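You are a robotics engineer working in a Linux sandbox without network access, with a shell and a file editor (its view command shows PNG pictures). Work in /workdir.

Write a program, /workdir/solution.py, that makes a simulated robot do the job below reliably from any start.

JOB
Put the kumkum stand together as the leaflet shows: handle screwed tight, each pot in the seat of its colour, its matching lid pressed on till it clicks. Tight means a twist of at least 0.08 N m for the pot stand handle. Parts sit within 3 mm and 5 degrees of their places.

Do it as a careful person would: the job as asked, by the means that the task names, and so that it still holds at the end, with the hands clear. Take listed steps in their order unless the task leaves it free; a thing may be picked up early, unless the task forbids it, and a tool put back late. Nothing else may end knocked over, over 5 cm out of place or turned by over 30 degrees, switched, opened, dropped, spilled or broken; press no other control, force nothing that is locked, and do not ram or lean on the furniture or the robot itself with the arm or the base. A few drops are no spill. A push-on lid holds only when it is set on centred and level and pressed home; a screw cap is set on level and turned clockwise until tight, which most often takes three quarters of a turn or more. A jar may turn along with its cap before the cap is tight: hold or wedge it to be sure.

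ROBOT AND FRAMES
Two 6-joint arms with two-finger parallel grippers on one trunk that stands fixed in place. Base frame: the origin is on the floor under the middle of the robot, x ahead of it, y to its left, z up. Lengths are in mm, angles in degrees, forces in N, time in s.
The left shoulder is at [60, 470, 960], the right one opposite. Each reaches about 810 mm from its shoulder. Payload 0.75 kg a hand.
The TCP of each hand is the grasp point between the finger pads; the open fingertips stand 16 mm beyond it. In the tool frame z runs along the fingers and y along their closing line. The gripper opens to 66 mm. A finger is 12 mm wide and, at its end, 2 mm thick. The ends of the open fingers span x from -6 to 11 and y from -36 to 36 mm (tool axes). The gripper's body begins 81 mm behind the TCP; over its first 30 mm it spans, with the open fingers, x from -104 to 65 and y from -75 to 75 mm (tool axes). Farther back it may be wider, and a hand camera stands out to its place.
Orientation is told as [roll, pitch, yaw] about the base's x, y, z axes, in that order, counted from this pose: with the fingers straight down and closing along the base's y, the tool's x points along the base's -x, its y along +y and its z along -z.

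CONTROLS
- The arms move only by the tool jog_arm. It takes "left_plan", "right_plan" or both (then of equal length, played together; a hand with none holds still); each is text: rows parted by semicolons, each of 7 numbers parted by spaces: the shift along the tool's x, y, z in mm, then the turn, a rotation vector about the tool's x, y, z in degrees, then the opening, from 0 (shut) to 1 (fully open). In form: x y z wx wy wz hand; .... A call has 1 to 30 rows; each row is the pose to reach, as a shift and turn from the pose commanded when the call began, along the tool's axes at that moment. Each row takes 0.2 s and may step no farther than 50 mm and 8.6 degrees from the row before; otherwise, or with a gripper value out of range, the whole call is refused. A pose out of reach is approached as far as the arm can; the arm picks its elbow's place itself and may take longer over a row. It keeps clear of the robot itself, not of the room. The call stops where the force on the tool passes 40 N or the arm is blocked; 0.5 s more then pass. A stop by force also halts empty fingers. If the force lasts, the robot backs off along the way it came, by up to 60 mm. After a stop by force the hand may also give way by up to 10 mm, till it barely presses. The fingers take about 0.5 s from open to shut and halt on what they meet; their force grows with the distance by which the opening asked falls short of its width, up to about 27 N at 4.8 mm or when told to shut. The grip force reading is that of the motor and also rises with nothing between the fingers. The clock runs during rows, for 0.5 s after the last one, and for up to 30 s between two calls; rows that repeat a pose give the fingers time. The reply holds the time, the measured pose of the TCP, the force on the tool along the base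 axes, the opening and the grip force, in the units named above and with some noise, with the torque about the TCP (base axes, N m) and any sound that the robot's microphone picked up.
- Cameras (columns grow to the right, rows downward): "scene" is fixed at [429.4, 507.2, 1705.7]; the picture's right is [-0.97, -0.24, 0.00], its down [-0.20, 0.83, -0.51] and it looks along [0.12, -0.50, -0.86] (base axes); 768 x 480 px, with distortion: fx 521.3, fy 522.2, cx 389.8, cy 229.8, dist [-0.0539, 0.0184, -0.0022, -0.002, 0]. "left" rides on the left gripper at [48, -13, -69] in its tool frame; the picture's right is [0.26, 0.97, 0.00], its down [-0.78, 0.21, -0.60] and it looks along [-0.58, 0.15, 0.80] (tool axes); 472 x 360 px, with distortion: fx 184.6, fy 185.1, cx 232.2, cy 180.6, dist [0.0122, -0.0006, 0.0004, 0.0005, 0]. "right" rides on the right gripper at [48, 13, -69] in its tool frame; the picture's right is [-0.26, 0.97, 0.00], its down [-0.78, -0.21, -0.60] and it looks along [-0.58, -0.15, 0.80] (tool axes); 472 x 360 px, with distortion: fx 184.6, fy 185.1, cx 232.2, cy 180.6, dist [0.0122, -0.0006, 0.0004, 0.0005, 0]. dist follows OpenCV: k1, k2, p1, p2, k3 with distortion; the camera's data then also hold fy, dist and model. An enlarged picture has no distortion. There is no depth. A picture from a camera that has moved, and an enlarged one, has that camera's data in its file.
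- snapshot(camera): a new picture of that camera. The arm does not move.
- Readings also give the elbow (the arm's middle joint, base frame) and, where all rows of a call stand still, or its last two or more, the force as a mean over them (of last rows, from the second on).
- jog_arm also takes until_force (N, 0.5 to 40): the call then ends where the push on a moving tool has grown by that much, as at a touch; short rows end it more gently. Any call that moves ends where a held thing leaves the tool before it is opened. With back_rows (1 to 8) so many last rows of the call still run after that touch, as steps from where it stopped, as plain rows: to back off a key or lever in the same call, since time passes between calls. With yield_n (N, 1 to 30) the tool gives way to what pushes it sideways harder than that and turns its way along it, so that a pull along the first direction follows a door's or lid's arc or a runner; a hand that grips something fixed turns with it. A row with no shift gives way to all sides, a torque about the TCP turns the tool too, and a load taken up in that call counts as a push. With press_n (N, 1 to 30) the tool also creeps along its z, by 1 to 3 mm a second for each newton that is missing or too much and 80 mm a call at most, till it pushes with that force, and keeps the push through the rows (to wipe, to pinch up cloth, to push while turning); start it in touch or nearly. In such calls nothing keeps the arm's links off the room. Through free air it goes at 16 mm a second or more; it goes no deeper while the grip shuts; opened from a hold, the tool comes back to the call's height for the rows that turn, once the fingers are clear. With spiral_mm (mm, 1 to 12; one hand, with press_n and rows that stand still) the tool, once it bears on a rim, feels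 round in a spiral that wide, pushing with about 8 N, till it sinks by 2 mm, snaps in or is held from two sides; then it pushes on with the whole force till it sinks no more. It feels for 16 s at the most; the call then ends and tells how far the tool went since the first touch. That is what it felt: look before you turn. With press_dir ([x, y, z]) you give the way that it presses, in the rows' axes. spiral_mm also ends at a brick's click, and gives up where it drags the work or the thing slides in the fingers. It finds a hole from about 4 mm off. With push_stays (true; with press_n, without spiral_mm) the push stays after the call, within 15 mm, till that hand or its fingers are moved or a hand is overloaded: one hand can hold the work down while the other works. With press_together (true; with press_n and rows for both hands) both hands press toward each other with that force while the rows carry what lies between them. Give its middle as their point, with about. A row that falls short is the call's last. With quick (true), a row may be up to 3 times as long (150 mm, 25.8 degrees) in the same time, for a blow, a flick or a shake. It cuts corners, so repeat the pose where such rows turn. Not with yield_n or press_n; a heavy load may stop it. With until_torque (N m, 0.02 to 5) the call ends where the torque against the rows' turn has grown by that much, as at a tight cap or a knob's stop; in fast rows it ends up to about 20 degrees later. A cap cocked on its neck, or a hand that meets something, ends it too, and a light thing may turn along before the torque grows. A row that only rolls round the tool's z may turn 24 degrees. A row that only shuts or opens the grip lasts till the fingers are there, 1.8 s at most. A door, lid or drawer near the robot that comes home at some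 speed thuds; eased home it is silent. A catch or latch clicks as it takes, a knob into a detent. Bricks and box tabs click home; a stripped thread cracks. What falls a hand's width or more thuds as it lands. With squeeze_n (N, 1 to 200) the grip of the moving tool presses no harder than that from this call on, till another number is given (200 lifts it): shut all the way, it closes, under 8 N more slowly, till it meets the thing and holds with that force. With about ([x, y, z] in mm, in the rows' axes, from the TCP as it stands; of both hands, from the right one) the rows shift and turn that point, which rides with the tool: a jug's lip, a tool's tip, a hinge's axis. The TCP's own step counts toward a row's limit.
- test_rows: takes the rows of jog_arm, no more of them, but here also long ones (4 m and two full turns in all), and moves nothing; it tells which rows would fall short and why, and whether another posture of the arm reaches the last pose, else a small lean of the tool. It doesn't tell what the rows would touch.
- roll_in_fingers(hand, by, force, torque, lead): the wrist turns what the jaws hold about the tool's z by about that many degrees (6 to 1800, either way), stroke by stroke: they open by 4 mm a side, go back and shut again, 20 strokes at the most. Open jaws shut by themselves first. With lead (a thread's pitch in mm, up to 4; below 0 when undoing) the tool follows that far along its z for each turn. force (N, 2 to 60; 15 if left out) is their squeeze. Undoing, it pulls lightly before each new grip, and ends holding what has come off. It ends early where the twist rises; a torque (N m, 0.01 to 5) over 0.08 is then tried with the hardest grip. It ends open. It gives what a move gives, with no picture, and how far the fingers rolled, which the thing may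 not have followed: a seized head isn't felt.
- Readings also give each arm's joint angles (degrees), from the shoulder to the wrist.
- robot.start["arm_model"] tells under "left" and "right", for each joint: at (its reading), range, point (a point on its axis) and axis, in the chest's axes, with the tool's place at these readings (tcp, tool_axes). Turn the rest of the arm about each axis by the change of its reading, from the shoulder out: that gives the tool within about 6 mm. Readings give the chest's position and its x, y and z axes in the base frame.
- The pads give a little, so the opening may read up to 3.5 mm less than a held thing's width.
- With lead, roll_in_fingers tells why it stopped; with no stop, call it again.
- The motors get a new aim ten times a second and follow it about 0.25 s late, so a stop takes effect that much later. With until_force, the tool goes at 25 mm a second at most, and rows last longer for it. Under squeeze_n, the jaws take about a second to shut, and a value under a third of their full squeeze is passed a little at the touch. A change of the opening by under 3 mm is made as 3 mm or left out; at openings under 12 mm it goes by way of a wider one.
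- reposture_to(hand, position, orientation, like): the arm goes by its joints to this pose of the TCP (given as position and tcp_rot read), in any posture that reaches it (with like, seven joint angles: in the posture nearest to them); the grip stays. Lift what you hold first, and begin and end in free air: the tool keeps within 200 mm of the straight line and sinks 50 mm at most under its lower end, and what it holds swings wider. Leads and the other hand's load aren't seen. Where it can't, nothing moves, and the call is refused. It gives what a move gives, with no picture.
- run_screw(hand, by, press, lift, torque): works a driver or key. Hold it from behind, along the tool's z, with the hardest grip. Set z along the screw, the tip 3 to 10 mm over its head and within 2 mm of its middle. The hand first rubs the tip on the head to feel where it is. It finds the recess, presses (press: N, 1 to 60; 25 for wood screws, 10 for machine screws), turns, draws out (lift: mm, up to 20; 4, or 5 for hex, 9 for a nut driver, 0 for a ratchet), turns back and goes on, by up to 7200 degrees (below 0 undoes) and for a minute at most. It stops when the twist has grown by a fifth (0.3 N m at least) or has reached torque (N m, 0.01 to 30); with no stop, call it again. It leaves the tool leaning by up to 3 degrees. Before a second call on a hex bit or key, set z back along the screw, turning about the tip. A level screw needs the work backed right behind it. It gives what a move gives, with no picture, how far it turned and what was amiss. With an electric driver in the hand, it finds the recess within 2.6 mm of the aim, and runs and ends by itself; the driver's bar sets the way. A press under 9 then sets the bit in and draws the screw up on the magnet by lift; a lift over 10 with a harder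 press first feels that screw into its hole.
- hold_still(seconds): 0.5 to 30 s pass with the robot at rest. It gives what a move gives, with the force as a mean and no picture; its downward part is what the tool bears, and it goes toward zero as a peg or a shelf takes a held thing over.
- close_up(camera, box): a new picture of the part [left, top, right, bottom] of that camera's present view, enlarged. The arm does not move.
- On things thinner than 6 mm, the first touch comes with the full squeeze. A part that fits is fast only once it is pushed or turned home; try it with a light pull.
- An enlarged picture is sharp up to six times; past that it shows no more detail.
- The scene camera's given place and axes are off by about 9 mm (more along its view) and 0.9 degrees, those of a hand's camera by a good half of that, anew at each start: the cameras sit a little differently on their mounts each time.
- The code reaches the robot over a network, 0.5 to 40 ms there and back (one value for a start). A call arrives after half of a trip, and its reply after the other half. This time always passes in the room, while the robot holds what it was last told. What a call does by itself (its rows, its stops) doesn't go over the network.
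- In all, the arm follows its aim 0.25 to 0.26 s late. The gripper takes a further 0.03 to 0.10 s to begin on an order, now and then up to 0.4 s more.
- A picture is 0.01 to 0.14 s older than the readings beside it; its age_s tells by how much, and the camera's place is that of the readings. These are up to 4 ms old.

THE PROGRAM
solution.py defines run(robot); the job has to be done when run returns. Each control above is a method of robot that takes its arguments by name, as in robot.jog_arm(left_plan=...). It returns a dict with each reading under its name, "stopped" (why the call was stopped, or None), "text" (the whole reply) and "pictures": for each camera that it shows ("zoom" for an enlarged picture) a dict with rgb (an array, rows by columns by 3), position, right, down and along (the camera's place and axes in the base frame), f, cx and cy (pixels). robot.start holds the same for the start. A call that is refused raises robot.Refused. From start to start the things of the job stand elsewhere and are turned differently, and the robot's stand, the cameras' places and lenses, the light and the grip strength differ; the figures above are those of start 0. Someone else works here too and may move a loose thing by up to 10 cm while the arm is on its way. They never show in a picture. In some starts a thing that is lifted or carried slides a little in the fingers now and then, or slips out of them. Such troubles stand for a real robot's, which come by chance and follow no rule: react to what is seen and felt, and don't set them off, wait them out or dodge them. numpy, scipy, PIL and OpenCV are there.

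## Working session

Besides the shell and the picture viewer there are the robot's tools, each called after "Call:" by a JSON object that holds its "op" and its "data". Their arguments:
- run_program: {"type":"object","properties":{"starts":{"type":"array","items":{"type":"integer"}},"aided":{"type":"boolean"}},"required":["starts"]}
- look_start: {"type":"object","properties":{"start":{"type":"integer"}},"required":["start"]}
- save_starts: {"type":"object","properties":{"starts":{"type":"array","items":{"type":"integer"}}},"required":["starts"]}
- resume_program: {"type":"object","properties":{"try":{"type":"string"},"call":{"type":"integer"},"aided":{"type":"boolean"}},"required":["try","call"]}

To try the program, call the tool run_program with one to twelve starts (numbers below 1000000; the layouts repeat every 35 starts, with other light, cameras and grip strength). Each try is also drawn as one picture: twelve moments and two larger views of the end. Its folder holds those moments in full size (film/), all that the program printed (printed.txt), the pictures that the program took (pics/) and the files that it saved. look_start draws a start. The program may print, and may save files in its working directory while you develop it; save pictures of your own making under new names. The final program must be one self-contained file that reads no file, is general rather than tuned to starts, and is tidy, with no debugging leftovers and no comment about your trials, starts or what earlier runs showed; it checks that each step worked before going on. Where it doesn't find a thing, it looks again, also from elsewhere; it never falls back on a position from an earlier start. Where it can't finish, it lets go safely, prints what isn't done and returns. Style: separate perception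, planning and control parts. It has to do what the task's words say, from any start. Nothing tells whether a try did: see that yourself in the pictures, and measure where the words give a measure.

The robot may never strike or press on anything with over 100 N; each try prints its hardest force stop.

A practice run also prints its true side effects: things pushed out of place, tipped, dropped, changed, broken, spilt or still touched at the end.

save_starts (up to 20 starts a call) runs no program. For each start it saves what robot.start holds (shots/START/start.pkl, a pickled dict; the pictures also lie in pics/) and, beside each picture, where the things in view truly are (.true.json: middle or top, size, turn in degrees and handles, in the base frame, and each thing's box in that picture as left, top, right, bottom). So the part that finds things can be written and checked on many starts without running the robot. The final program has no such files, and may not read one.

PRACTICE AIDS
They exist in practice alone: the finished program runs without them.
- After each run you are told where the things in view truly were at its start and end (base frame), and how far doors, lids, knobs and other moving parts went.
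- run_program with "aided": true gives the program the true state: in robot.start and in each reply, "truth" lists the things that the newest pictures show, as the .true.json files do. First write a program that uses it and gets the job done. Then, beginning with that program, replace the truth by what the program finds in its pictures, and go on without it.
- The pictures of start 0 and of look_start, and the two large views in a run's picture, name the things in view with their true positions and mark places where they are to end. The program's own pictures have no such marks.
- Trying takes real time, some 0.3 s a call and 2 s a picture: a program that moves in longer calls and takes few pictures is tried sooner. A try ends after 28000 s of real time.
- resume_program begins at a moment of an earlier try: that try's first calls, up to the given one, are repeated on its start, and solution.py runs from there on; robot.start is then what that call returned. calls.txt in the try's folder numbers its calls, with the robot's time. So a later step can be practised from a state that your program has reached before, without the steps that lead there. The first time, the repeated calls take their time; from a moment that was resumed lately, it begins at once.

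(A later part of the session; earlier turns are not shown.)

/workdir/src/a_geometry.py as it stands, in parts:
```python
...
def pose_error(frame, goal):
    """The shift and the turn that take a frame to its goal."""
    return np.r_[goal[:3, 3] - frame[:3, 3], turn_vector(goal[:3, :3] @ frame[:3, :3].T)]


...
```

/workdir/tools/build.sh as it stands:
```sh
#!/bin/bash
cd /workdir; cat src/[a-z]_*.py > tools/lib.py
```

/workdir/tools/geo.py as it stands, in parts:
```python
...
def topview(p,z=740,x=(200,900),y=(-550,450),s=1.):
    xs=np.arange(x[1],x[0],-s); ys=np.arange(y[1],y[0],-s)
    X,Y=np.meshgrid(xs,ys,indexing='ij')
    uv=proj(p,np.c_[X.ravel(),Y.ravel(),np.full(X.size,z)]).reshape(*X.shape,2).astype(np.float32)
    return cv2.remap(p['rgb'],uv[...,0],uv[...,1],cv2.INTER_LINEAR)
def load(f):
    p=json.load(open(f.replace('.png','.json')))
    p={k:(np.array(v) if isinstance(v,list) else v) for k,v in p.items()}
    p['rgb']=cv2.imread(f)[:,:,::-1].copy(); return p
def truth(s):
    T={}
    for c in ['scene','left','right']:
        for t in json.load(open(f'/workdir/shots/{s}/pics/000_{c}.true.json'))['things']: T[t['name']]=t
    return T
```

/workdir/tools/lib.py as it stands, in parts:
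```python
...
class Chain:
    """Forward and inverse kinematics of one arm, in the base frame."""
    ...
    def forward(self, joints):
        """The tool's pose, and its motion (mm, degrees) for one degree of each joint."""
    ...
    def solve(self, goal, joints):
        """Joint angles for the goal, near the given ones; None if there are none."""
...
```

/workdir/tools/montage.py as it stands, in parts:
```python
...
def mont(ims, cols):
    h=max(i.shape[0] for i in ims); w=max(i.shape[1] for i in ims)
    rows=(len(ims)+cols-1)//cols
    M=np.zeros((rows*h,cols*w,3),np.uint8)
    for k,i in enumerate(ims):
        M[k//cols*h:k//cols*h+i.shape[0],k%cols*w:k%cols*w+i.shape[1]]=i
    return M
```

```bash
cd /workdir; cat src/c_vision.py src/d_kinematics.py
```

```text
# ----------------------------------------------------------------------------------------
# Perception: finding and measuring shapes in pictures
# ----------------------------------------------------------------------------------------

# Edges of a finger in the tool frame, y counted from its pad: the tip, the back and the front.
FINGER_EDGES = np.array([[(7.4, 0.1, 16), (-2.4, 0.1, 16)],
                         [(-2.4, 0.1, 16), (-16.6, 4.0, -24)],
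                         [(7.4, 2.05, 16), (13.6, 14.55, -14)]])
FINGER_HULLS = (np.array([(7.4, 0, 16), (7.4, 2, 16), (-2.4, 0, 16), (-30, 7, -62), (-30, 34, -62),
                          (20, 27, -44), (17, 3, -30), (20, 34, -62)]),
                np.array([(17, 3, -30), (27, 5, -48), (27, 26, -46), (22, 36, -46), (10, 36, -58), (10, 5, -58)]))


def given_camera(picture):
    axes = np.array([picture["right"], picture["down"], picture["along"]], float).T
    return pose(picture["position"], Rotation.from_matrix(axes).as_matrix())


class View:
    """A picture without distortion, and the pose of the camera that took it."""

    def __init__(self, picture, camera):
        self.camera, self.eye = camera, camera[:3, 3]
        self.focal, self.middle = picture["f"], np.array([picture["cx"], picture["cy"]])
        rgb = np.ascontiguousarray(picture["rgb"])
        self.size = np.array(rgb.shape[1::-1])
        self.clear = np.ones(rgb.shape[:2], np.uint8)
        if picture.get("dist") is not None:
            ideal = np.array([[self.focal, 0, self.middle[0]], [0, self.focal, self.middle[1]], [0, 0, 1.0]])
            lens = ideal.copy()
            lens[1, 1] = picture.get("fy", self.focal)
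            rgb, self.clear = (cv2.undistort(image, lens, np.array(picture["dist"], float), None, ideal)
                               for image in (rgb, self.clear))
        self.clear = cv2.erode(self.clear, np.ones((5, 5), np.uint8), borderValue=0)
        self.rgb = rgb
        red, green, blue = cv2.split(cv2.GaussianBlur(np.log(rgb.astype(np.float32) + 20), (0, 0), 0.8))
        self.features = cv2.merge([(red + green + blue) * 0.45, (red - green) * 2.0, (green - blue) * 1.5])
        self.paint = self._paint(cv2.GaussianBlur(rgb.astype(np.float32), (0, 0), 0.8))

    @staticmethod
    def _paint(rgb):
        """How surely each pixel is red, yellow or green paint rather than wood, metal or paper."""
        red, green, blue = cv2.split(np.log(rgb + 6))
        warm, sunny = red - green, green - blue
        redness = (warm - 0.5 * np.maximum(sunny, 0) - 0.5) / 0.35
        yellowness = (sunny - 0.6 * np.maximum(warm, 0) - 0.62) / 0.4
        greenness = (-warm - 0.08) / 0.25
        return np.clip(cv2.merge([redness, yellowness, greenness]), 0, 1)

    def project(self, points):
        local = (points - self.eye) @ self.camera[:3, :3]
        return local[..., :2] / np.maximum(local[..., 2:], 1.0) * self.focal + self.middle

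    def rays(self, pixels):
        return np.c_[(pixels - self.middle) / self.focal, np.ones(len(pixels))] @ self.camera[:3, :3].T

    def pixels_per_mm(self, point):
        return self.focal / max((point - self.eye) @ self.camera[:3, 2], 1.0)

    def normals(self, points, tangents):
        along = self.project(points + 0.1 * tangents) - self.project(points)
        return along[..., ::-1] * [1, -1] / np.maximum(np.linalg.norm(along, axis=-1, keepdims=True), 1e-9)

    def shows(self, pixels):
        column, row = np.moveaxis(np.clip(np.round(pixels), 0, self.size - 1).astype(int), -1, 0)
        return self.clear[row, column] > 0

    def mask_fingers(self, tool, opening):
        for way in (1, -1):
            for hull in FINGER_HULLS:
                corners = self.project(apply(tool, (hull + [0, opening / 2, 0]) * [1, way, 1]))
                polygon = cv2.convexHull(np.clip(corners, -2e4, 2e4).astype(np.int32))
                cv2.fillConvexPoly(self.clear, polygon, 0)
                cv2.polylines(self.clear, [polygon], True, 0, int(2.5 * self.pixels_per_mm(tool[:3, 3])) + 2)

    def edge_field(self, blur):
        """At each pixel the direction (as a doubled angle) and the clarity of an edge nearby."""
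        smooth = cv2.GaussianBlur(self.features, (0, 0), max(0.5 * blur, 0.3))
        scale = np.hypot(0.8, 0.5 * blur) / 8
        dx, dy = cv2.Sobel(smooth, -1, 1, 0, scale=scale), cv2.Sobel(smooth, -1, 0, 1, scale=scale)
        xx, xy, yy = ((a * b).sum(axis=2) for a, b in ((dx, dx), (dx, dy), (dy, dy)))
        energy = xx + yy + 1e-9
        field = cv2.merge([xx - yy, 2 * xy]) / (energy + 0.06 * np.sqrt(energy))[..., None]
        return cv2.GaussianBlur(field, (0, 0), max(0.4 * blur, 0.3))

    def nearest_edges(self, pixels, normals, reach):
        """Along each normal: the offset of the likeliest edge in pixels, and its clarity (0 to 1)."""
        offsets = np.arange(-reach - 1, reach + 1.01, 0.5)
        profiles = sample(self.features, pixels[:, None] + normals[:, None] * offsets[:, None])
        slopes, offsets = np.linalg.norm(profiles[:, 2:] - profiles[:, :-2], axis=2), offsets[2:-2]
        before, here, after = slopes[:, :-2], slopes[:, 1:-1], slopes[:, 2:]
        merit = ((here >= after) & (here > before)) * here / (here + 0.1) * np.exp(-(offsets / reach) ** 2 / 0.72)
        best = np.arange(len(pixels)), merit.argmax(axis=1)
        before, here, after = before[best], here[best], after[best]
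        found = offsets[best[1]] + np.clip(0.25 * (before - after) / np.minimum(before - 2 * here + after, -1e-6), -1, 1)
        return found, (merit[best] > 0) * here ** 2 / (here ** 2 + 0.04 ** 2)


def sample(image, pixels):
    pixels = pixels.astype(np.float32)
    return cv2.remap(image, pixels[..., 0], pixels[..., 1], cv2.INTER_LINEAR)


def unhidden(view, points, others):
    """Which of these points (base frame) no other (shape, pose) hides."""
    free = np.ones(len(points), bool)
    for shape, frame in others:
        back = inverse(frame)
        free &= ~shape.hides(apply(back, points), apply(back, view.eye))
    return free


def seen_outline(view, shape, frame, spacing, others=()):
    """The shape's outline (in its own frame), less what other things hide."""
    points, tangents = shape.outline(apply(inverse(frame), view.eye), spacing)
    free = unhidden(view, apply(frame, points), others)
    return points[free], tangents[free]


def edge_scores(view, field, points, tangents, shifts):
    """How well a shifted outline lies on edges, and which share of it is in the picture."""
    normals = view.normals(points, tangents)
    pixels = view.project(points + shifts[:, None])
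    shown = view.shows(pixels)
    doubled = np.c_[normals[:, 0] ** 2 - normals[:, 1] ** 2, 2 * normals[:, 0] * normals[:, 1]]
    agreement = np.sum(sample(field, pixels) * doubled, axis=2) * shown
    return agreement.sum(axis=1) / np.maximum(shown.sum(axis=1), 0.7 * len(points)), shown.mean(axis=1)


def paint_scores(view, points, colours, shifts):
    """How much paint shows where it should, less what shows where it should not."""
    if not (colours >= 0).any():
        return np.zeros(len(shifts))
    pixels = view.project(points + shifts[:, None])
    shown, paint = view.shows(pixels), sample(view.paint, pixels)
    own, scores = np.unique(colours[colours >= 0]), np.zeros(len(shifts))
    for colour in own:
        for wanted, weight in ((colours == colour, 1.0), (colours != colour, -1.0)):
            count = np.maximum(shown[:, wanted].sum(axis=1), 0.6 * wanted.sum() + 1)
            scores += weight * (paint[:, wanted, colour] * shown[:, wanted]).sum(axis=1) / count
    return scores / len(own)


def seen_skin(view, shape, frame, others=()):
    """Surface points with their colours, and a ring of bare ground around the shape (base frame)."""
    eye = apply(inverse(frame), view.eye)
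    points, colours = shape.skin(eye, 4.0 if shape.is_round else 7.0)
    ring = np.array([heading(angle) for angle in range(0, 360, 8)]) * (shape.radius + 6)
    ring = np.vstack([ring, ring + UP * shape.height / 2])
    ring = ring[~shape.hides(ring, eye) & ~shape.hides(2 * ring - eye, eye)]
    points, colours = apply(frame, np.vstack([points, ring])), np.r_[colours, np.full(len(ring), -1)]
    free = unhidden(view, points, others)
    return points[free], colours[free]


def match_scores(view, field, shape, frame, shifts, others=()):
    """How much the picture looks like the shape at each shift from the pose."""
    points, tangents = seen_outline(view, shape, frame, 2.5 if shape.is_round else 6.0, others)
    if len(points) < 12:
        return np.zeros(len(shifts))
    edges, _ = edge_scores(view, field, apply(frame, points), tangents @ frame[:3, :3].T, shifts)
    return edges + 0.6 * paint_scores(view, *seen_skin(view, shape, frame, others), shifts)


def grid(*axes):
    return np.stack(np.meshgrid(*axes, indexing="ij"), axis=-1).reshape(-1, len(axes))


def steps(reach, step):
    count = int(np.ceil(reach / step))
    return np.arange(-count, count + 1) * step


def search_near(view, shape, frame, reach, others=(), spin=0.0, depth=0.06):
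    """The best match within reach (mm, across the line of sight) and spin (degrees), coarse to fine."""
    for step in (max(reach / 9, 1.0), 0.7):
        middle = apply(frame, UP * shape.height / 2)
        sight = unit(middle - view.eye)
        across = unit(np.cross(sight, view.camera[:3, 1]))
        far = depth * np.linalg.norm(middle - view.eye)
        shifts = grid(steps(reach, step), steps(reach, step), np.linspace(-far, far, 5)) @ np.array(
            [across, np.cross(sight, across), sight])
        field = view.edge_field(step * view.pixels_per_mm(middle))
        turned = [frame @ pose(rotation=turn(UP * angle)) for angle in steps(spin, 1.5 * step)]
        scores = np.array([match_scores(view, field, shape, each, shifts, others) for each in turned])
        best_turn, best_shift = np.unravel_index(scores.argmax(), scores.shape)
        frame = shifted(turned[best_turn], shifts[best_shift])
        reach, spin, depth = 1.2 * step, min(spin, 0.7 * step), depth / 3
    return frame


def snap_to_edges(views, outline, frame, prior, doubt, reaches, pivot):
    """Moves a pose till an outline lies on the pictures' edges.

    outline(view, frame) gives points and tangents in the frame. The pose is drawn toward the
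    prior, which has the given doubt (mm and degrees, base axes, at the pivot). Returns the
    pose, the share of the outline that lies on an edge, and how many points were in sight."""
    frame, prior = frame @ pose(pivot), prior @ pose(pivot)
    firmness = np.diag(1.0 / np.square(doubt))
    support = count = 0
    for turn_number, reach in enumerate(reaches):
        if turn_number % 3 == 0:
            outlines = [outline(view, frame @ pose(-pivot)) for view in views]
        matrix, vector = firmness.copy(), firmness @ pose_error(frame, prior)
        support = count = 0
        for view, (points, tangents) in zip(views, outlines):
            points = apply(frame, points - pivot)
            shown = view.shows(view.project(points))
            if not shown.any():
                continue
            points, tangents = points[shown], tangents[shown] @ frame[:3, :3].T
            pixels, normals, scale = view.project(points), view.normals(points, tangents), view.pixels_per_mm(frame[:3, 3])
            offsets, clarity = view.nearest_edges(pixels, normals, max(reach * scale, 1.8))
            pull = np.stack([np.sum((view.project(points + 0.1 * axis) - pixels) * normals, axis=1) / 0.1
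                             for axis in np.eye(3)], axis=1)
            rows = np.c_[pull, np.radians(np.cross(points - frame[:3, 3], pull))]
            weights = clarity / (1 + (offsets / max(0.4 * reach * scale, 0.6)) ** 2) / (0.8 + (0.4 * scale) ** 2)
            matrix += rows.T @ (rows * weights[:, None])
            vector += rows.T @ (weights * offsets)
            support += np.sum(clarity * (np.abs(offsets) < max(0.35 * scale, 0.7)))
            count += len(points)
        frame = nudged(frame, np.linalg.solve(matrix, vector))
    return frame @ pose(-pivot), support / max(count, 1), count


Sighting = namedtuple("Sighting", "frame support length paint")
SNAP_REACHES = (2.5, 2.0, 2.0, 1.5, 1.5, 1.2, 1.0, 1.0, 0.8, 0.7, 0.7, 0.6)


def measure(view, shape, frame, prior, doubt, others=(), reaches=SNAP_REACHES):
    """The shape's pose in all six degrees of freedom, from a close guess."""
    spacing = 1.2 if shape.is_round else 2.0
    frame, support, count = snap_to_edges(
        [view], lambda each, at: seen_outline(each, shape, at, spacing, others), frame, prior, doubt, reaches,
        UP * shape.height / 2)
    paint = paint_scores(view, *seen_skin(view, shape, frame, others), np.zeros((1, 3)))[0]
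    return Sighting(frame, support, count * spacing, paint)


def locate_fingers(view, opening):
    """From a view given in the tool's frame: where the open fingers truly are in that frame."""
    points, tangents = [], []
    for way in (1, -1):
        for start, end in (FINGER_EDGES + [0, opening / 2, 0]) * [1, way, 1]:
            shares = np.linspace(0.08, 0.92, int(np.linalg.norm(end - start)))
            points += list(start + shares[:, None] * (end - start))
            tangents += [unit(end - start)] * len(shares)
    points, tangents = np.array(points), np.array(tangents)
    shifts = grid(steps(14, 1.4), steps(12, 1.5), steps(16, 2.0))
    scores, _ = edge_scores(view, view.edge_field(1.5 * view.pixels_per_mm(np.zeros(3))), points, tangents, shifts)
    frame, support, _ = snap_to_edges([view], lambda *_: (points, tangents), pose(shifts[scores.argmax()]), np.eye(4),
                                      [8, 8, 8, 0.3, 0.3, 0.3], SNAP_REACHES, np.zeros(3))
    return frame, support


# ----------------------------------------------------------------------------------------
# Planning: the arm's kinematics
# ----------------------------------------------------------------------------------------

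FINGERS_DOWN = np.diag([-1.0, 1.0, -1.0])
MOVING_JOINTS = [0, 1, 3, 4, 5, 6]


def tool_axes(yaw, tilt=0.0, tilt_toward=None):
    """The tool turned by yaw, its fingers leaning by tilt toward a bearing (its own, if none)."""
    toward = heading(yaw if tilt_toward is None else tilt_toward)
    return turn(np.cross(toward, UP) * tilt) @ turn(UP * yaw) @ FINGERS_DOWN


def read_tool(reply, side):
    axes = Rotation.from_euler("xyz", reply[side + "_tcp_rot"], degrees=True).as_matrix()
    return pose(reply[side + "_position"], axes @ FINGERS_DOWN)


class Chain:
    """Forward and inverse kinematics of one arm, in the base frame."""

    def __init__(self, start, side):
        model = start["arm_model"][side]
        chest = pose(start["chest position"], np.array(start["chest axes"]).T)
        self.home = np.array(model["at"])[MOVING_JOINTS]
        self.limits = np.array(model["range"])[MOVING_JOINTS]
        self.points = apply(chest, np.array(model["point"])[MOVING_JOINTS])
        self.axes = np.array([unit(chest[:3, :3] @ model["axis"][i]) for i in MOVING_JOINTS])
        axes = Rotation.from_matrix(np.array(model["tool_axes"]).T).as_matrix()
        self.home_tool = chest @ pose(model["tcp"], axes)
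        self.shoulder = self.points[1]

    def forward(self, joints):
        """The tool's pose, and its motion (mm, degrees) for one degree of each joint."""
        frame, points, axes = np.eye(4), np.zeros((6, 3)), np.zeros((6, 3))
        turns = turn(self.axes * (joints - self.home)[:, None])
        for i in range(6):
            points[i], axes[i] = apply(frame, self.points[i]), frame[:3, :3] @ self.axes[i]
            frame = frame @ pose(self.points[i] - turns[i] @ self.points[i], turns[i])
        tool = frame @ self.home_tool
        return tool, np.vstack([np.radians(np.cross(axes, tool[:3, 3] - points)).T, axes.T])

    def tool(self, joints):
        return self.forward(joints)[0]

    def solve(self, goal, joints):
        """Joint angles for the goal, near the given ones; None if there are none."""
        joints = np.array(joints, float)
        weights = np.array([1, 1, 1, 4, 4, 4.0])
        for _ in range(60):
            tool, jacobian = self.forward(joints)
            error = pose_error(tool, goal) * weights
            if np.linalg.norm(error) < 0.01:
                return joints
            jacobian = jacobian * weights[:, None]
            step = np.linalg.solve(jacobian.T @ jacobian + 0.02 * np.eye(6), jacobian.T @ error)
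            joints += step * min(1.0, 20.0 / np.abs(step).max())
        return None
```

```bash
cd /workdir; cat solution.py | tail -n 120; cat tools/exp_base.py | head -80; cat tools/dbg.py tools/geo.py tools/montage.py; cat tools/an2.py
```

```text
def stand_shape(fitted=()):
    """The stand with the parts (kind, colour) that are on it."""
    def plate(radius, at):
        return Lathe([(0, 5.4), (radius, 5.4), (radius, 10), (radius - 0.5, 10.5), (0, 10.5)], creases=(2,), at=at)

    solids = [Lathe([(0, 10.5), (16.9, 10.5), (13.45, BOSS_TOP), (3.9, BOSS_TOP), (3.9, STUD_TOP - 1),
                     (2.9, STUD_TOP), (0, STUD_TOP)], creases=(1, 2))]
    solids += [Lathe([(0, 10.5), (22.3, 10.5), (22.3, 17.7), (21.6, SEAT_TOP), (19.05, SEAT_TOP), (18.35, 17.7),
                      (18.35, SEAT_FLOOR), (0, SEAT_FLOOR)], creases=(5,), painted=(1, 3, 5, 6), colour=colour,
                     at=seat_middle(colour)) for colour in COLOURS]
    solids += [part_solid(kind, colour, place_of(kind, colour)) for kind, colour in fitted]
    return Shape(solids, [plate(39.85, (0, 0, 0))] + [plate(30.85, seat_middle(colour)) for colour in COLOURS])


# ----------------------------------------------------------------------------------------
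# Planning: the arm's kinematics
# ----------------------------------------------------------------------------------------

FINGERS_DOWN = np.diag([-1.0, 1.0, -1.0])
MOVING_JOINTS = [0, 1, 3, 4, 5, 6]


def tool_axes(yaw, tilt=0.0, tilt_toward=None):
    """The tool turned by yaw, its fingers leaning by tilt toward a bearing (its own, if none)."""
    toward = heading(yaw if tilt_toward is None else tilt_toward)
    return turn(np.cross(toward, UP) * tilt) @ turn(UP * yaw) @ FINGERS_DOWN


def read_tool(reply, side):
    axes = Rotation.from_euler("xyz", reply[side + "_tcp_rot"], degrees=True).as_matrix()
    return pose(reply[side + "_position"], axes @ FINGERS_DOWN)


class Chain:
    """Forward and inverse kinematics of one arm, in the base frame."""

    def __init__(self, start, side):
        model = start["arm_model"][side]
        chest = pose(start["chest position"], np.array(start["chest axes"]).T)
        self.home = np.array(model["at"])[MOVING_JOINTS]
        self.limits = np.array(model["range"])[MOVING_JOINTS]
        self.points = apply(chest, np.array(model["point"])[MOVING_JOINTS])
        self.axes = np.array([unit(chest[:3, :3] @ model["axis"][i]) for i in MOVING_JOINTS])
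        axes = Rotation.from_matrix(np.array(model["tool_axes"]).T).as_matrix()
        self.home_tool = chest @ pose(model["tcp"], axes)
        self.shoulder = self.points[1]

    def forward(self, joints):
        """The tool's pose, and its motion (mm, degrees) for one degree of each joint."""
        frame, points, axes = np.eye(4), np.zeros((6, 3)), np.zeros((6, 3))
        turns = turn(self.axes * (joints - self.home)[:, None])
        for i in range(6):
            points[i], axes[i] = apply(frame, self.points[i]), frame[:3, :3] @ self.axes[i]
            frame = frame @ pose(self.points[i] - turns[i] @ self.points[i], turns[i])
        tool = frame @ self.home_tool
        return tool, np.vstack([np.radians(np.cross(axes, tool[:3, 3] - points)).T, axes.T])

    def tool(self, joints):
        return self.forward(joints)[0]

    def solve(self, goal, joints):
        """Joint angles for the goal, near the given ones; None if there are none."""
        joints = np.array(joints, float)
        weights = np.array([1, 1, 1, 4, 4, 4.0])
        for _ in range(60):
            tool, jacobian = self.forward(joints)
            error = pose_error(tool, goal) * weights
            if np.linalg.norm(error) < 0.01:
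                return joints
            jacobian = jacobian * weights[:, None]
            step = np.linalg.solve(jacobian.T @ jacobian + 0.02 * np.eye(6), jacobian.T @ error)
            joints += step * min(1.0, 20.0 / np.abs(step).max())
        return None
import pickle
np.set_printoptions(suppress=True,precision=2,linewidth=200)
class A:
    def __init__(s,robot,side):
        s.r=robot; s.side=side; s.ch=Chain(robot.start,side); s.d=robot.start; s.q=s.ch.home.copy()
        T=read_tool(s.d,side); s.qc=s.ch.solve(pose(T[:3,3],FINGERS_DOWN),s.q); s.log=[]
    def goq(s,qc,hold=0,n=None):
        C=s.ch.tool(s.qc); e=pose_error(C,s.ch.tool(qc))
        n=n or int(max(1,np.ceil(np.linalg.norm(e[:3])/25),np.ceil(np.abs(qc-s.qc).max()/5)))
        rows=[]
        for k in list(range(1,n+1))+[n]*hold:
            D=inverse(C)@s.ch.tool(s.qc+(qc-s.qc)*k/n); rows.append(' '.join(f'{x:.3f}' for x in np.r_[D[:3,3],turn_vector(D),1]))
        d=s.r.jog_arm(**{s.side+'_plan':';'.join(rows)}); s.qc=qc; s.rec(d)
    def rec(s,d):
        s.d=d; s.q=s.ch.solve(read_tool(d,s.side),np.array(d[s.side+'_joint angles'])[MOVING_JOINTS])
        s.log.append((s.qc.copy(),s.q,{k:v for k,v in d.items() if k not in('pictures','truth')}))
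        if d['stopped']: print(d['stopped'])
    def ok(s,q): return q is not None and (q>s.ch.limits[:,0]+8).all() and (q<s.ch.limits[:,1]-8).all() and q[2]>35
def run(robot):
    rng=np.random.default_rng(1); out={'start':{k:v for k,v in robot.start.items()}}
    arms=[A(robot,'left'),A(robot,'right')]
    print(robot.test_rows(left_plan='0 0 10 0 0 0 1')['text'])
    def park(a,y): a.goq(a.ch.solve(pose([330,y,980],FINGERS_DOWN),a.q))
    park(arms[0],330); park(arms[1],-330)
    for a,y in zip(arms,(330,-330)):
        shots=[]; d=robot.snapshot(camera='scene')
        truth={t['name']:t for t in d['truth']}; st=np.array(truth['three-seat pot stand']['centre'])
        n=0
        while n<24:
            az=bearing(st-a.ch.shoulder); tilt=rng.uniform(0,45); R=tool_axes(az+rng.uniform(-60,60),tilt,az+rng.uniform(-30,30))
            look=R@unit(np.array([-.15,0,1])); cam=st-look*rng.uniform(170,230); p=cam-R@[48,0,-69]
            q=a.ch.solve(pose(p,R),a.q)
            if not a.ok(q) or p[2]<850 or abs(q[3])>70 or (n and np.abs(q-a.qc).max()>100): continue
            a.goq(q); n+=1
            d=robot.close_up(camera=a.side,box=[70,0,402,253]); shots.append((len(a.log)-1,d['pictures']['zoom'],[t for t in d['truth'] if 'three' in t['name']]))
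            if n%3==0:
                a.goq(q+rng.choice([-1,1],6)*2.5); a.goq(q)
                d=robot.close_up(camera=a.side,box=[70,0,402,253]); shots.append((len(a.log)-1,d['pictures']['zoom'],[t for t in d['truth'] if 'three' in t['name']]))
        park(a,y/3)
        q0=a.ch.solve(pose([300,0,860],tool_axes(-60*np.sign(y))),a.q); a.goq(q0); n0=len(a.log)
        for k in range(50):
            a.goq(q0+rng.uniform(-1,1,6)*[.6,1.6,1.6,1,1,1],hold=2*(k%2))
        out[a.side]=(a.log,shots,n0)
        park(a,y)
    pickle.dump(out,open('log.pkl','wb'))
import numpy as np, cv2, pickle, time
from scipy.spatial.transform import Rotation as Rot
np.set_printoptions(suppress=True,precision=2,linewidth=200)
R0=np.diag([-1.,1,-1])
def rot(rpy): return Rot.from_euler('xyz',rpy,degrees=True).as_matrix()@R0
def tilted(yaw,tilt): return rot([0,-tilt,yaw])
class Arm:
    def __init__(s,robot,side):
        s.r=robot; s.side=side; s.upd(robot.start); s.cp=s.p.copy(); s.cR=R0.copy(); s.open=1; s.sh=np.array([60,470 if side=='left' else -470,960.])
    def az(s,p): return np.degrees(np.arctan2(p[1]-s.sh[1],p[0]-s.sh[0]))
    def upd(s,d):
        s.d=d; s.p=np.array(d[s.side+'_position']); s.R=rot(d[s.side+'_tcp_rot'])
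    def go(s,p,R=None,hold=0,step=30,quiet=False,**kw):
        if R is None: R=s.cR
        dp=s.cR.T@(np.array(p)-s.cp); w=Rot.from_matrix(s.cR.T@R).as_rotvec(degrees=True)
        n=int(max(1,np.ceil(np.linalg.norm(dp)/step),np.ceil(np.linalg.norm(w)/8)))
        rows=[np.r_[dp*k/n,w*k/n,s.open] for k in list(range(1,n+1))+[n]*hold]
        d=s.r.jog_arm(**{s.side+'_plan':'; '.join(' '.join(f'{x:.3f}' for x in r) for r in rows)},**kw)
        s.cp=np.array(p,float); s.cR=R; s.upd(d)
        if not quiet: print(s.side[0],'cmd',s.cp.round(1),'at',s.p,'err',(s.p-s.cp).round(1),Rot.from_matrix(s.R@R.T).as_rotvec(degrees=True).round(1),'F',d[s.side+'_ft_force'],d[s.side+'_joint angles'],d[s.side+'_grip_width'],d['stopped'] or '')
        return d
from lib import *; import pickle
from montage import mont
np.set_printoptions(suppress=True,precision=2,linewidth=200)
def overlay(view,items,text='',s=1.):
    im=view.rgb[:,:,::-1].copy(); im[view.clear==0]=im[view.clear==0]//2+[60,0,0]
    if s!=1: im=cv2.resize(im,None,fx=s,fy=s,interpolation=cv2.INTER_CUBIC)
    for k,(shape,frame) in enumerate(items):
        P,_=seen_outline(view,shape,frame,2.,[o for j,o in enumerate(items) if j!=k])
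        for u in (view.project(apply(frame,P))+.5)*s-.5:
            if np.abs(u).max()<5000: cv2.circle(im,(int(u[0]*8),int(u[1]*8)),5,[(255,0,255),(255,255,0),(0,255,0)][k%3],-1,cv2.LINE_AA,3)
    cv2.putText(im,text,(3,14),0,.45,(255,255,255),1); return im
import numpy as np, cv2, pickle, json
def K(p): return np.array([[p['f'],0,p['cx']],[0,p.get('fy',p['f']),p['cy']],[0,0,1.]])
def Rc(p): return np.array([p['right'],p['down'],p['along']],float).T
def proj(p,X):
    c=(np.asarray(X,float).reshape(-1,3)-p['position'])@Rc(p)
    uv,_=cv2.projectPoints(c,np.zeros(3),np.zeros(3),K(p),np.array(p.get('dist',np.zeros(5)),float))
    return uv.reshape(-1,2)
def topview(p,z=740,x=(200,900),y=(-550,450),s=1.):
    xs=np.arange(x[1],x[0],-s); ys=np.arange(y[1],y[0],-s)
    X,Y=np.meshgrid(xs,ys,indexing='ij')
    uv=proj(p,np.c_[X.ravel(),Y.ravel(),np.full(X.size,z)]).reshape(*X.shape,2).astype(np.float32)
    return cv2.remap(p['rgb'],uv[...,0],uv[...,1],cv2.INTER_LINEAR)
def load(f):
    p=json.load(open(f.replace('.png','.json')))
    p={k:(np.array(v) if isinstance(v,list) else v) for k,v in p.items()}
    p['rgb']=cv2.imread(f)[:,:,::-1].copy(); return p
def truth(s):
    T={}
    for c in ['scene','left','right']:
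        for t in json.load(open(f'/workdir/shots/{s}/pics/000_{c}.true.json'))['things']: T[t['name']]=t
    return T
import sys, pickle, numpy as np, cv2
def mont(ims, cols):
    h=max(i.shape[0] for i in ims); w=max(i.shape[1] for i in ims)
    rows=(len(ims)+cols-1)//cols
    M=np.zeros((rows*h,cols*w,3),np.uint8)
    for k,i in enumerate(ims):
        M[k//cols*h:k//cols*h+i.shape[0],k%cols*w:k%cols*w+i.shape[1]]=i
    return M
from dbg import *; import time
o=pickle.load(open('/workdir/runs/009_start18/log.pkl','rb')); ims=[]; st=o['start']; S=stand_shape(); res={}
for side in('left','right'):
    p=st['pictures'][side]; given=inverse(read_tool(st,side))@given_camera(p)
    F,sup=locate_fingers(View(p,given),66); mount=inverse(F)@given; print(side,F[:3,3],turn_vector(F),sup)
    log,shots,n0=o[side]; R=[]
    for i,p,t in shots:
        tool=read_tool(log[i][2],side); tool=given_camera(p)@inverse(given); v=View(p,tool@mount); v.mask_fingers(tool,66)
        T=pose([456,-31,740],turn([0,0,9]))@pose([-13.2,0,0])
        t0=time.time(); f=search_near(v,S,T,30,spin=4.5); t1=time.time(); m=measure(v,S,f,T,[20,20,20,5,5,5]); t2=time.time()
        true=T@inverse(m.frame)@tool; e=pose_error(tool,true)
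        print(i,log[i][1].round(),e,round(m.support,2),m.length,round(m.paint,2),round(t1-t0,1),round(t2-t1,1)) if len(R)%3==0 else 0
        R.append((log[i][1],log[i][0],tool,true,m.support,log[i-1][1])); ims.append(overlay(v,[(S,m.frame)],f'{m.support:.2f} {m.paint:.2f}'))
    res[side]=R
pickle.dump(res,open('an2.pkl','wb'))
cv2.imwrite('/workdir/view/a.png',mont(ims[::8],4))
```

View /workdir/start0/pics/000_scene.png

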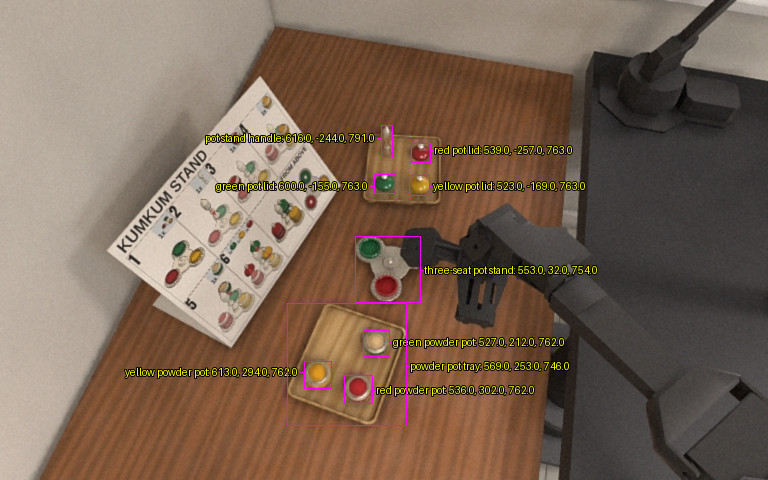

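```bash
cd /workdir/tools; ./build.sh; cat > an3.py <<'E'
from dbg import *
o=pickle.load(open('/workdir/runs/009_start18/log.pkl','rb')); st=o['start']; res=pickle.load(open('an2.pkl','rb'))
for side in res:
    ch=Chain(st,side); print(side,'limits',ch.limits.tolist())
    R=res[side]; W=np.array([1,1,1,3,3,3.])
    def grav(q):
        T,J=ch.forward(q); 
        # torque of a weight at gripper com (100 mm behind tcp)
        c=-T[:3,2]*100; Jv=J[:3]+np.cross(np.radians(J[3:].T),c).T
        return -Jv[2]/np.radians(1)/500
    for model in ('const','const+sag','const+sag+back'):
        A=[];b=[]
        for q,qc,tool,true,sup,qp in R:
            T,J=ch.forward(q); e=pose_error(tool,true); cols=[J]
            if 'sag' in model: cols.append((J*grav(q))[:,1:5])
            if 'back' in model: cols.append(J*np.sign(q-qp))
            A.append(np.hstack(cols)*W[:,None]); b.append(e*W)
        A=np.vstack(A); b=np.concatenate(b); x=np.linalg.solve(A.T@A+.3*np.eye(A.shape[1]),A.T@b); r=(b-A@x).reshape(-1,6)/W
        print(model,x,'rms',r.std(0))
    log=o[side][0]
    E=np.array([l[0]-l[1] for l in log]); D=np.array([np.sign(log[i][1]-log[i-1][1])*(np.abs(log[i][1]-log[i-1][1])>.3) for i in range(len(log))])
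    n0=o[side][2]
    for j in range(6): print(j,[ (round(E[n0:,j][D[n0:,j]==d].mean(),2),round(E[n0:,j][D[n0:,j]==d].std(),2)) for d in (1,-1)])
print({k:(v if not isinstance(v,(dict,)) else '..') for k,v in log[5][2].items() if k!='text'}); print(log[5][2]['text'])
E
python an3.py
```

```text
left limits [[-175.0, 175.0], [-104.0, 70.0], [2.0, 178.0], [-175.0, 175.0], [-105.0, 126.0], [-175.0, 175.0]]
const [ 0.71 -0.92  1.47 -0.06 -2.93 -0.45] rms [0.9  0.99 0.62 0.16 0.17 0.21]
const+sag [ 0.71 -0.96  0.08 -0.05 -2.74 -0.47  0.01  2.3   1.55 -3.78] rms [0.75 0.83 0.6  0.22 0.13 0.2 ]
const+sag+back [ 0.71 -0.97 -0.45 -0.03 -2.78 -0.47  0.01  3.2   0.32 -3.53 -0.02 -0.03 -0.03 -0.1  -0.07 -0.  ] rms [0.72 0.84 0.6  0.21 0.11 0.19]
0 [(np.float64(0.07), np.float64(0.11)), (np.float64(-0.1), np.float64(0.06))]
1 [(np.float64(-0.03), np.float64(0.17)), (np.float64(-1.73), np.float64(0.33))]
2 [(np.float64(1.0), np.float64(0.3)), (np.float64(0.32), np.float64(0.35))]
3 [(np.float64(0.3), np.float64(0.11)), (np.float64(0.05), np.float64(0.09))]
4 [(np.float64(-0.98), np.float64(0.19)), (np.float64(-1.19), np.float64(0.2))]
5 [(np.float64(0.37), np.float64(0.12)), (np.float64(0.02), np.float64(0.18))]
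right limits [[-175.0, 175.0], [-104.0, 70.0], [2.0, 178.0], [-175.0, 175.0], [-105.0, 126.0], [-175.0, 175.0]]
const [ 1.05 -0.35  0.94 -2.06 -1.45  0.17] rms [0.61 1.21 1.1  0.38 0.57 0.21]
const+sag [ 1.05 -0.37  1.45 -2.07 -1.28  0.18  0.03 -0.88  2.16 -2.98] rms [0.56 1.16 1.09 0.39 0.54 0.2 ]
const+sag+back [ 1.05 -0.39  1.63 -2.06 -1.26  0.18  0.05 -1.2   1.65 -2.81  0.    0.    0.01 -0.08  0.06  0.02] rms [0.6  1.16 1.08 0.4  0.52 0.2 ]
0 [(np.float64(0.04), np.float64(0.07)), (np.float64(-0.1), np.float64(0.06))]
1 [(np.float64(0.15), np.float64(0.14)), (np.float64(-1.56), np.float64(0.32))]
2 [(np.float64(0.25), np.float64(0.36)), (np.float64(-0.33), np.float64(0.27))]
3 [(np.float64(0.24), np.float64(0.14)), (np.float64(-0.08), np.float64(0.13))]
4 [(np.float64(-0.76), np.float64(0.26)), (np.float64(-1.0), np.float64(0.22))]
5 [(np.float64(0.3), np.float64(0.18)), (np.float64(-0.02), np.float64(0.12))]
{'stopped': None, 'clock': 156.0, 'left_position': [331.7, 328.7, 981.6], 'left_tcp_rot': [0.3, 0.8, -0.6], 'left_ft_force': [2.8, -1.6, 0.4], 'left_torque': [0.01, -0.11, -0.02], 'left_grip_width': 65.9, 'left_grasp_force': 0.1, 'left_joint angles': [27.4, -7.2, 0.0, 113.4, 0.1, 74.7, 26.8], 'left_elbow': [78.9, 460.0, 1265.0], 'right_position': [447.8, -56.2, 856.8], 'right_tcp_rot': [9.0, -10.4, -2.2], 'right_ft_force': [7.7, 8.2, -1.6], 'right_torque': [-0.16, 0.06, 0.01], 'right_grip_width': 65.9, 'right_grasp_force': 0.0, 'right_joint angles': [47.5, 39.8, 0.0, 70.0, -2.4, 56.7, 49.9], 'right_elbow': [220.0, -295.0, 1152.0], "right joints allow a turn about the tool's z of": [120.0, -220.0], 'chest position': [-0.1, 0.0, 960.1], 'chest axes': [[1.0, 0.0, 0.0], [0.0, 1.0, 0.0], [0.0, 0.0, 1.0]]}
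clock: 156.0
left_position: [331.7, 328.7, 981.6]
left_tcp_rot: [0.3, 0.8, -0.6]
left_ft_force: [2.8, -1.6, 0.4]
left_torque: [0.01, -0.11, -0.02]
left_grip_width: 65.9
left_grasp_force: 0.1
left_joint angles: [27.4, -7.2, 0.0, 113.4, 0.1, 74.7, 26.8]
left_elbow: [78.9, 460.0, 1265.0]
right_position: [447.8, -56.2, 856.8]
right_tcp_rot: [9.0, -10.4, -2.2]
right_ft_force: [7.7, 8.2, -1.6]
right_torque: [-0.16, 0.06, 0.01]
right_grip_width: 65.9
right_grasp_force: 0.0
right_joint angles: [47.5, 39.8, 0.0, 70.0, -2.4, 56.7, 49.9]
right_elbow: [220.0, -295.0, 1152.0]
right joints allow a turn about the tool's z of: [120.0, -220.0]
chest position: [-0.1, 0.0, 960.1]
chest axes: [[1.0, 0.0, 0.0], [0.0, 1.0, 0.0], [0.0, 0.0, 1.0]]
```

```bash
cd /workdir; ls view runs/007_start4 runs/007_start4/pics runs/005_start7/pics | head -80
```

```text
runs/005_start7/pics:
000_left.json
000_left.png
000_right.json
000_right.png
000_scene.json
000_scene.png
061_right.json
061_right.png
062_zoom.json
062_zoom.png
064_right.json
064_right.png
065_zoom.json
065_zoom.png
068_right.json
068_right.png
069_zoom.json
069_zoom.png
071_right.json
071_right.png
072_zoom.json
072_zoom.png
074_right.json
074_right.png
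075_zoom.json
075_zoom.png
078_right.json
078_right.png
079_zoom.json
079_zoom.png
081_right.json
081_right.png
082_zoom.json
082_zoom.png
084_right.json
084_right.png
085_zoom.json
085_zoom.png
087_right.json
087_right.png
088_zoom.json
088_zoom.png
091_right.json
091_right.png
092_zoom.json
092_zoom.png
095_left.json
095_left.png
096_zoom.json
096_zoom.png
098_left.json
098_left.png
099_zoom.json
099_zoom.png
102_left.json
102_left.png
103_zoom.json
103_zoom.png

runs/007_start4:
calls.txt
film
film.png
log.pkl
pics
printed.txt
solution.py

runs/007_start4/pics:
000_left.json
000_left.png
000_right.json
000_right.png
000_scene.json
000_scene.png
003_scene.json
003_scene.png
004_zoom.json
004_zoom.png
```

```bash
cd /workdir/tools; cat > t.py <<'E'
from geo import *
import collections
c=collections.Counter()
for s in range(35):
    T=truth(s); c.update(T.keys())
print(c)
T=truth(3)
for k in T:
    if 'leaf' in k or 'tray' in k or 'stand' in k: print(T[k])
E
python t.py; grep -n "side eff\|pushed\|moved" -i ../runs/005_start7/printed.txt | head
```

```text
Counter({'three-seat pot stand': 35, 'red powder pot': 35, 'yellow powder pot': 35, 'green powder pot': 35, 'pot stand handle': 35, 'red pot lid': 35, 'yellow pot lid': 35, 'green pot lid': 35, 'powder pot tray': 33, 'pot lid tray': 33, 'kumkum stand leaflet': 7})
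{'name': 'three-seat pot stand', 'centre': [539.0, 15.0, 754.0], 'size': [154.0, 142.0, 28.0], 'yaw': -77.0, 'tilt': 0, 'foot_top_z': [740.0, 768.0], 'box': [275, 156, 328, 200]}
{'name': 'pot stand handle', 'centre': [545.0, -244.0, 791.0], 'size': [25.0, 25.0, 92.0], 'yaw': -93.0, 'tilt': 0, 'foot_top_z': [745.0, 837.0], 'box': [190, 186, 207, 221]}
{'name': 'pot lid tray', 'centre': [508.0, -197.0, 748.0], 'size': [190.0, 170.0, 16.0], 'yaw': -93.0, 'tilt': 0, 'foot_top_z': [740.0, 756.0], 'box': [165, 137, 261, 206]}
{'name': 'powder pot tray', 'centre': [523.0, 244.0, 746.0], 'size': [190.0, 170.0, 13.0], 'yaw': -73.0, 'tilt': 0, 'foot_top_z': [740.0, 753.0], 'box': [382, 107, 474, 154]}
```

```bash
cd /workdir/tools; cat > t.py <<'E'
from geo import *
from montage import mont
ims=[]
for s in range(35):
    T=truth(s)
    if 'kumkum stand leaflet' in T: print(s,T['kumkum stand leaflet'], 'stand',T['three-seat pot stand']['centre'])
    p=load(f'/workdir/shots/{s}/pics/000_scene.png'); im=topview(p,740,(380,950),(-430,430),4.5)[:,:,::-1].copy(); cv2.putText(im,str(s),(2,12),0,.4,(0,255,255),1); ims.append(im)
cv2.imwrite('../view/a.png',mont(ims,6))
E
python t.py
```

```text
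4 {'name': 'kumkum stand leaflet', 'centre': [722.0, -7.0, 873.0], 'size': [420.0, 193.0, 265.0], 'yaw': -86.0, 'tilt': 0, 'foot_top_z': [740.0, 1005.0], 'box': [275, 191, 476, 365]} stand [491.0, -26.0, 754.0]
8 {'name': 'kumkum stand leaflet', 'centre': [760.0, 3.0, 873.0], 'size': [420.0, 193.0, 265.0], 'yaw': -83.0, 'tilt': 0, 'foot_top_z': [740.0, 1005.0], 'box': [262, 188, 476, 365]} stand [513.0, 33.0, 754.0]
13 {'name': 'kumkum stand leaflet', 'centre': [745.0, -36.0, 873.0], 'size': [420.0, 193.0, 265.0], 'yaw': -87.0, 'tilt': 0, 'foot_top_z': [740.0, 1005.0], 'box': [236, 182, 475, 349]} stand [472.0, -12.0, 754.0]
24 {'name': 'kumkum stand leaflet', 'centre': [767.0, -29.0, 873.0], 'size': [420.0, 193.0, 265.0], 'yaw': -100.0, 'tilt': 0, 'foot_top_z': [740.0, 1005.0], 'box': [254, 200, 476, 365]} stand [514.0, -5.0, 754.0]
26 {'name': 'kumkum stand leaflet', 'centre': [742.0, -25.0, 873.0], 'size': [420.0, 193.0, 265.0], 'yaw': -82.0, 'tilt': 0, 'foot_top_z': [740.0, 1005.0], 'box': [253, 135, 475, 337]} stand [472.0, -29.0, 754.0]
30 {'name': 'kumkum stand leaflet', 'centre': [731.0, -14.0, 873.0], 'size': [420.0, 193.0, 265.0], 'yaw': -84.0, 'tilt': 0, 'foot_top_z': [740.0, 1005.0], 'box': [247, 190, 476, 355]} stand [477.0, -7.0, 754.0]
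33 {'name': 'kumkum stand leaflet', 'centre': [726.0, -25.0, 873.0], 'size': [420.0, 193.0, 265.0], 'yaw': -94.0, 'tilt': 0, 'foot_top_z': [740.0, 1005.0], 'box': [301, 181, 419, 364]} stand [460.0, -31.0, 754.0]
```

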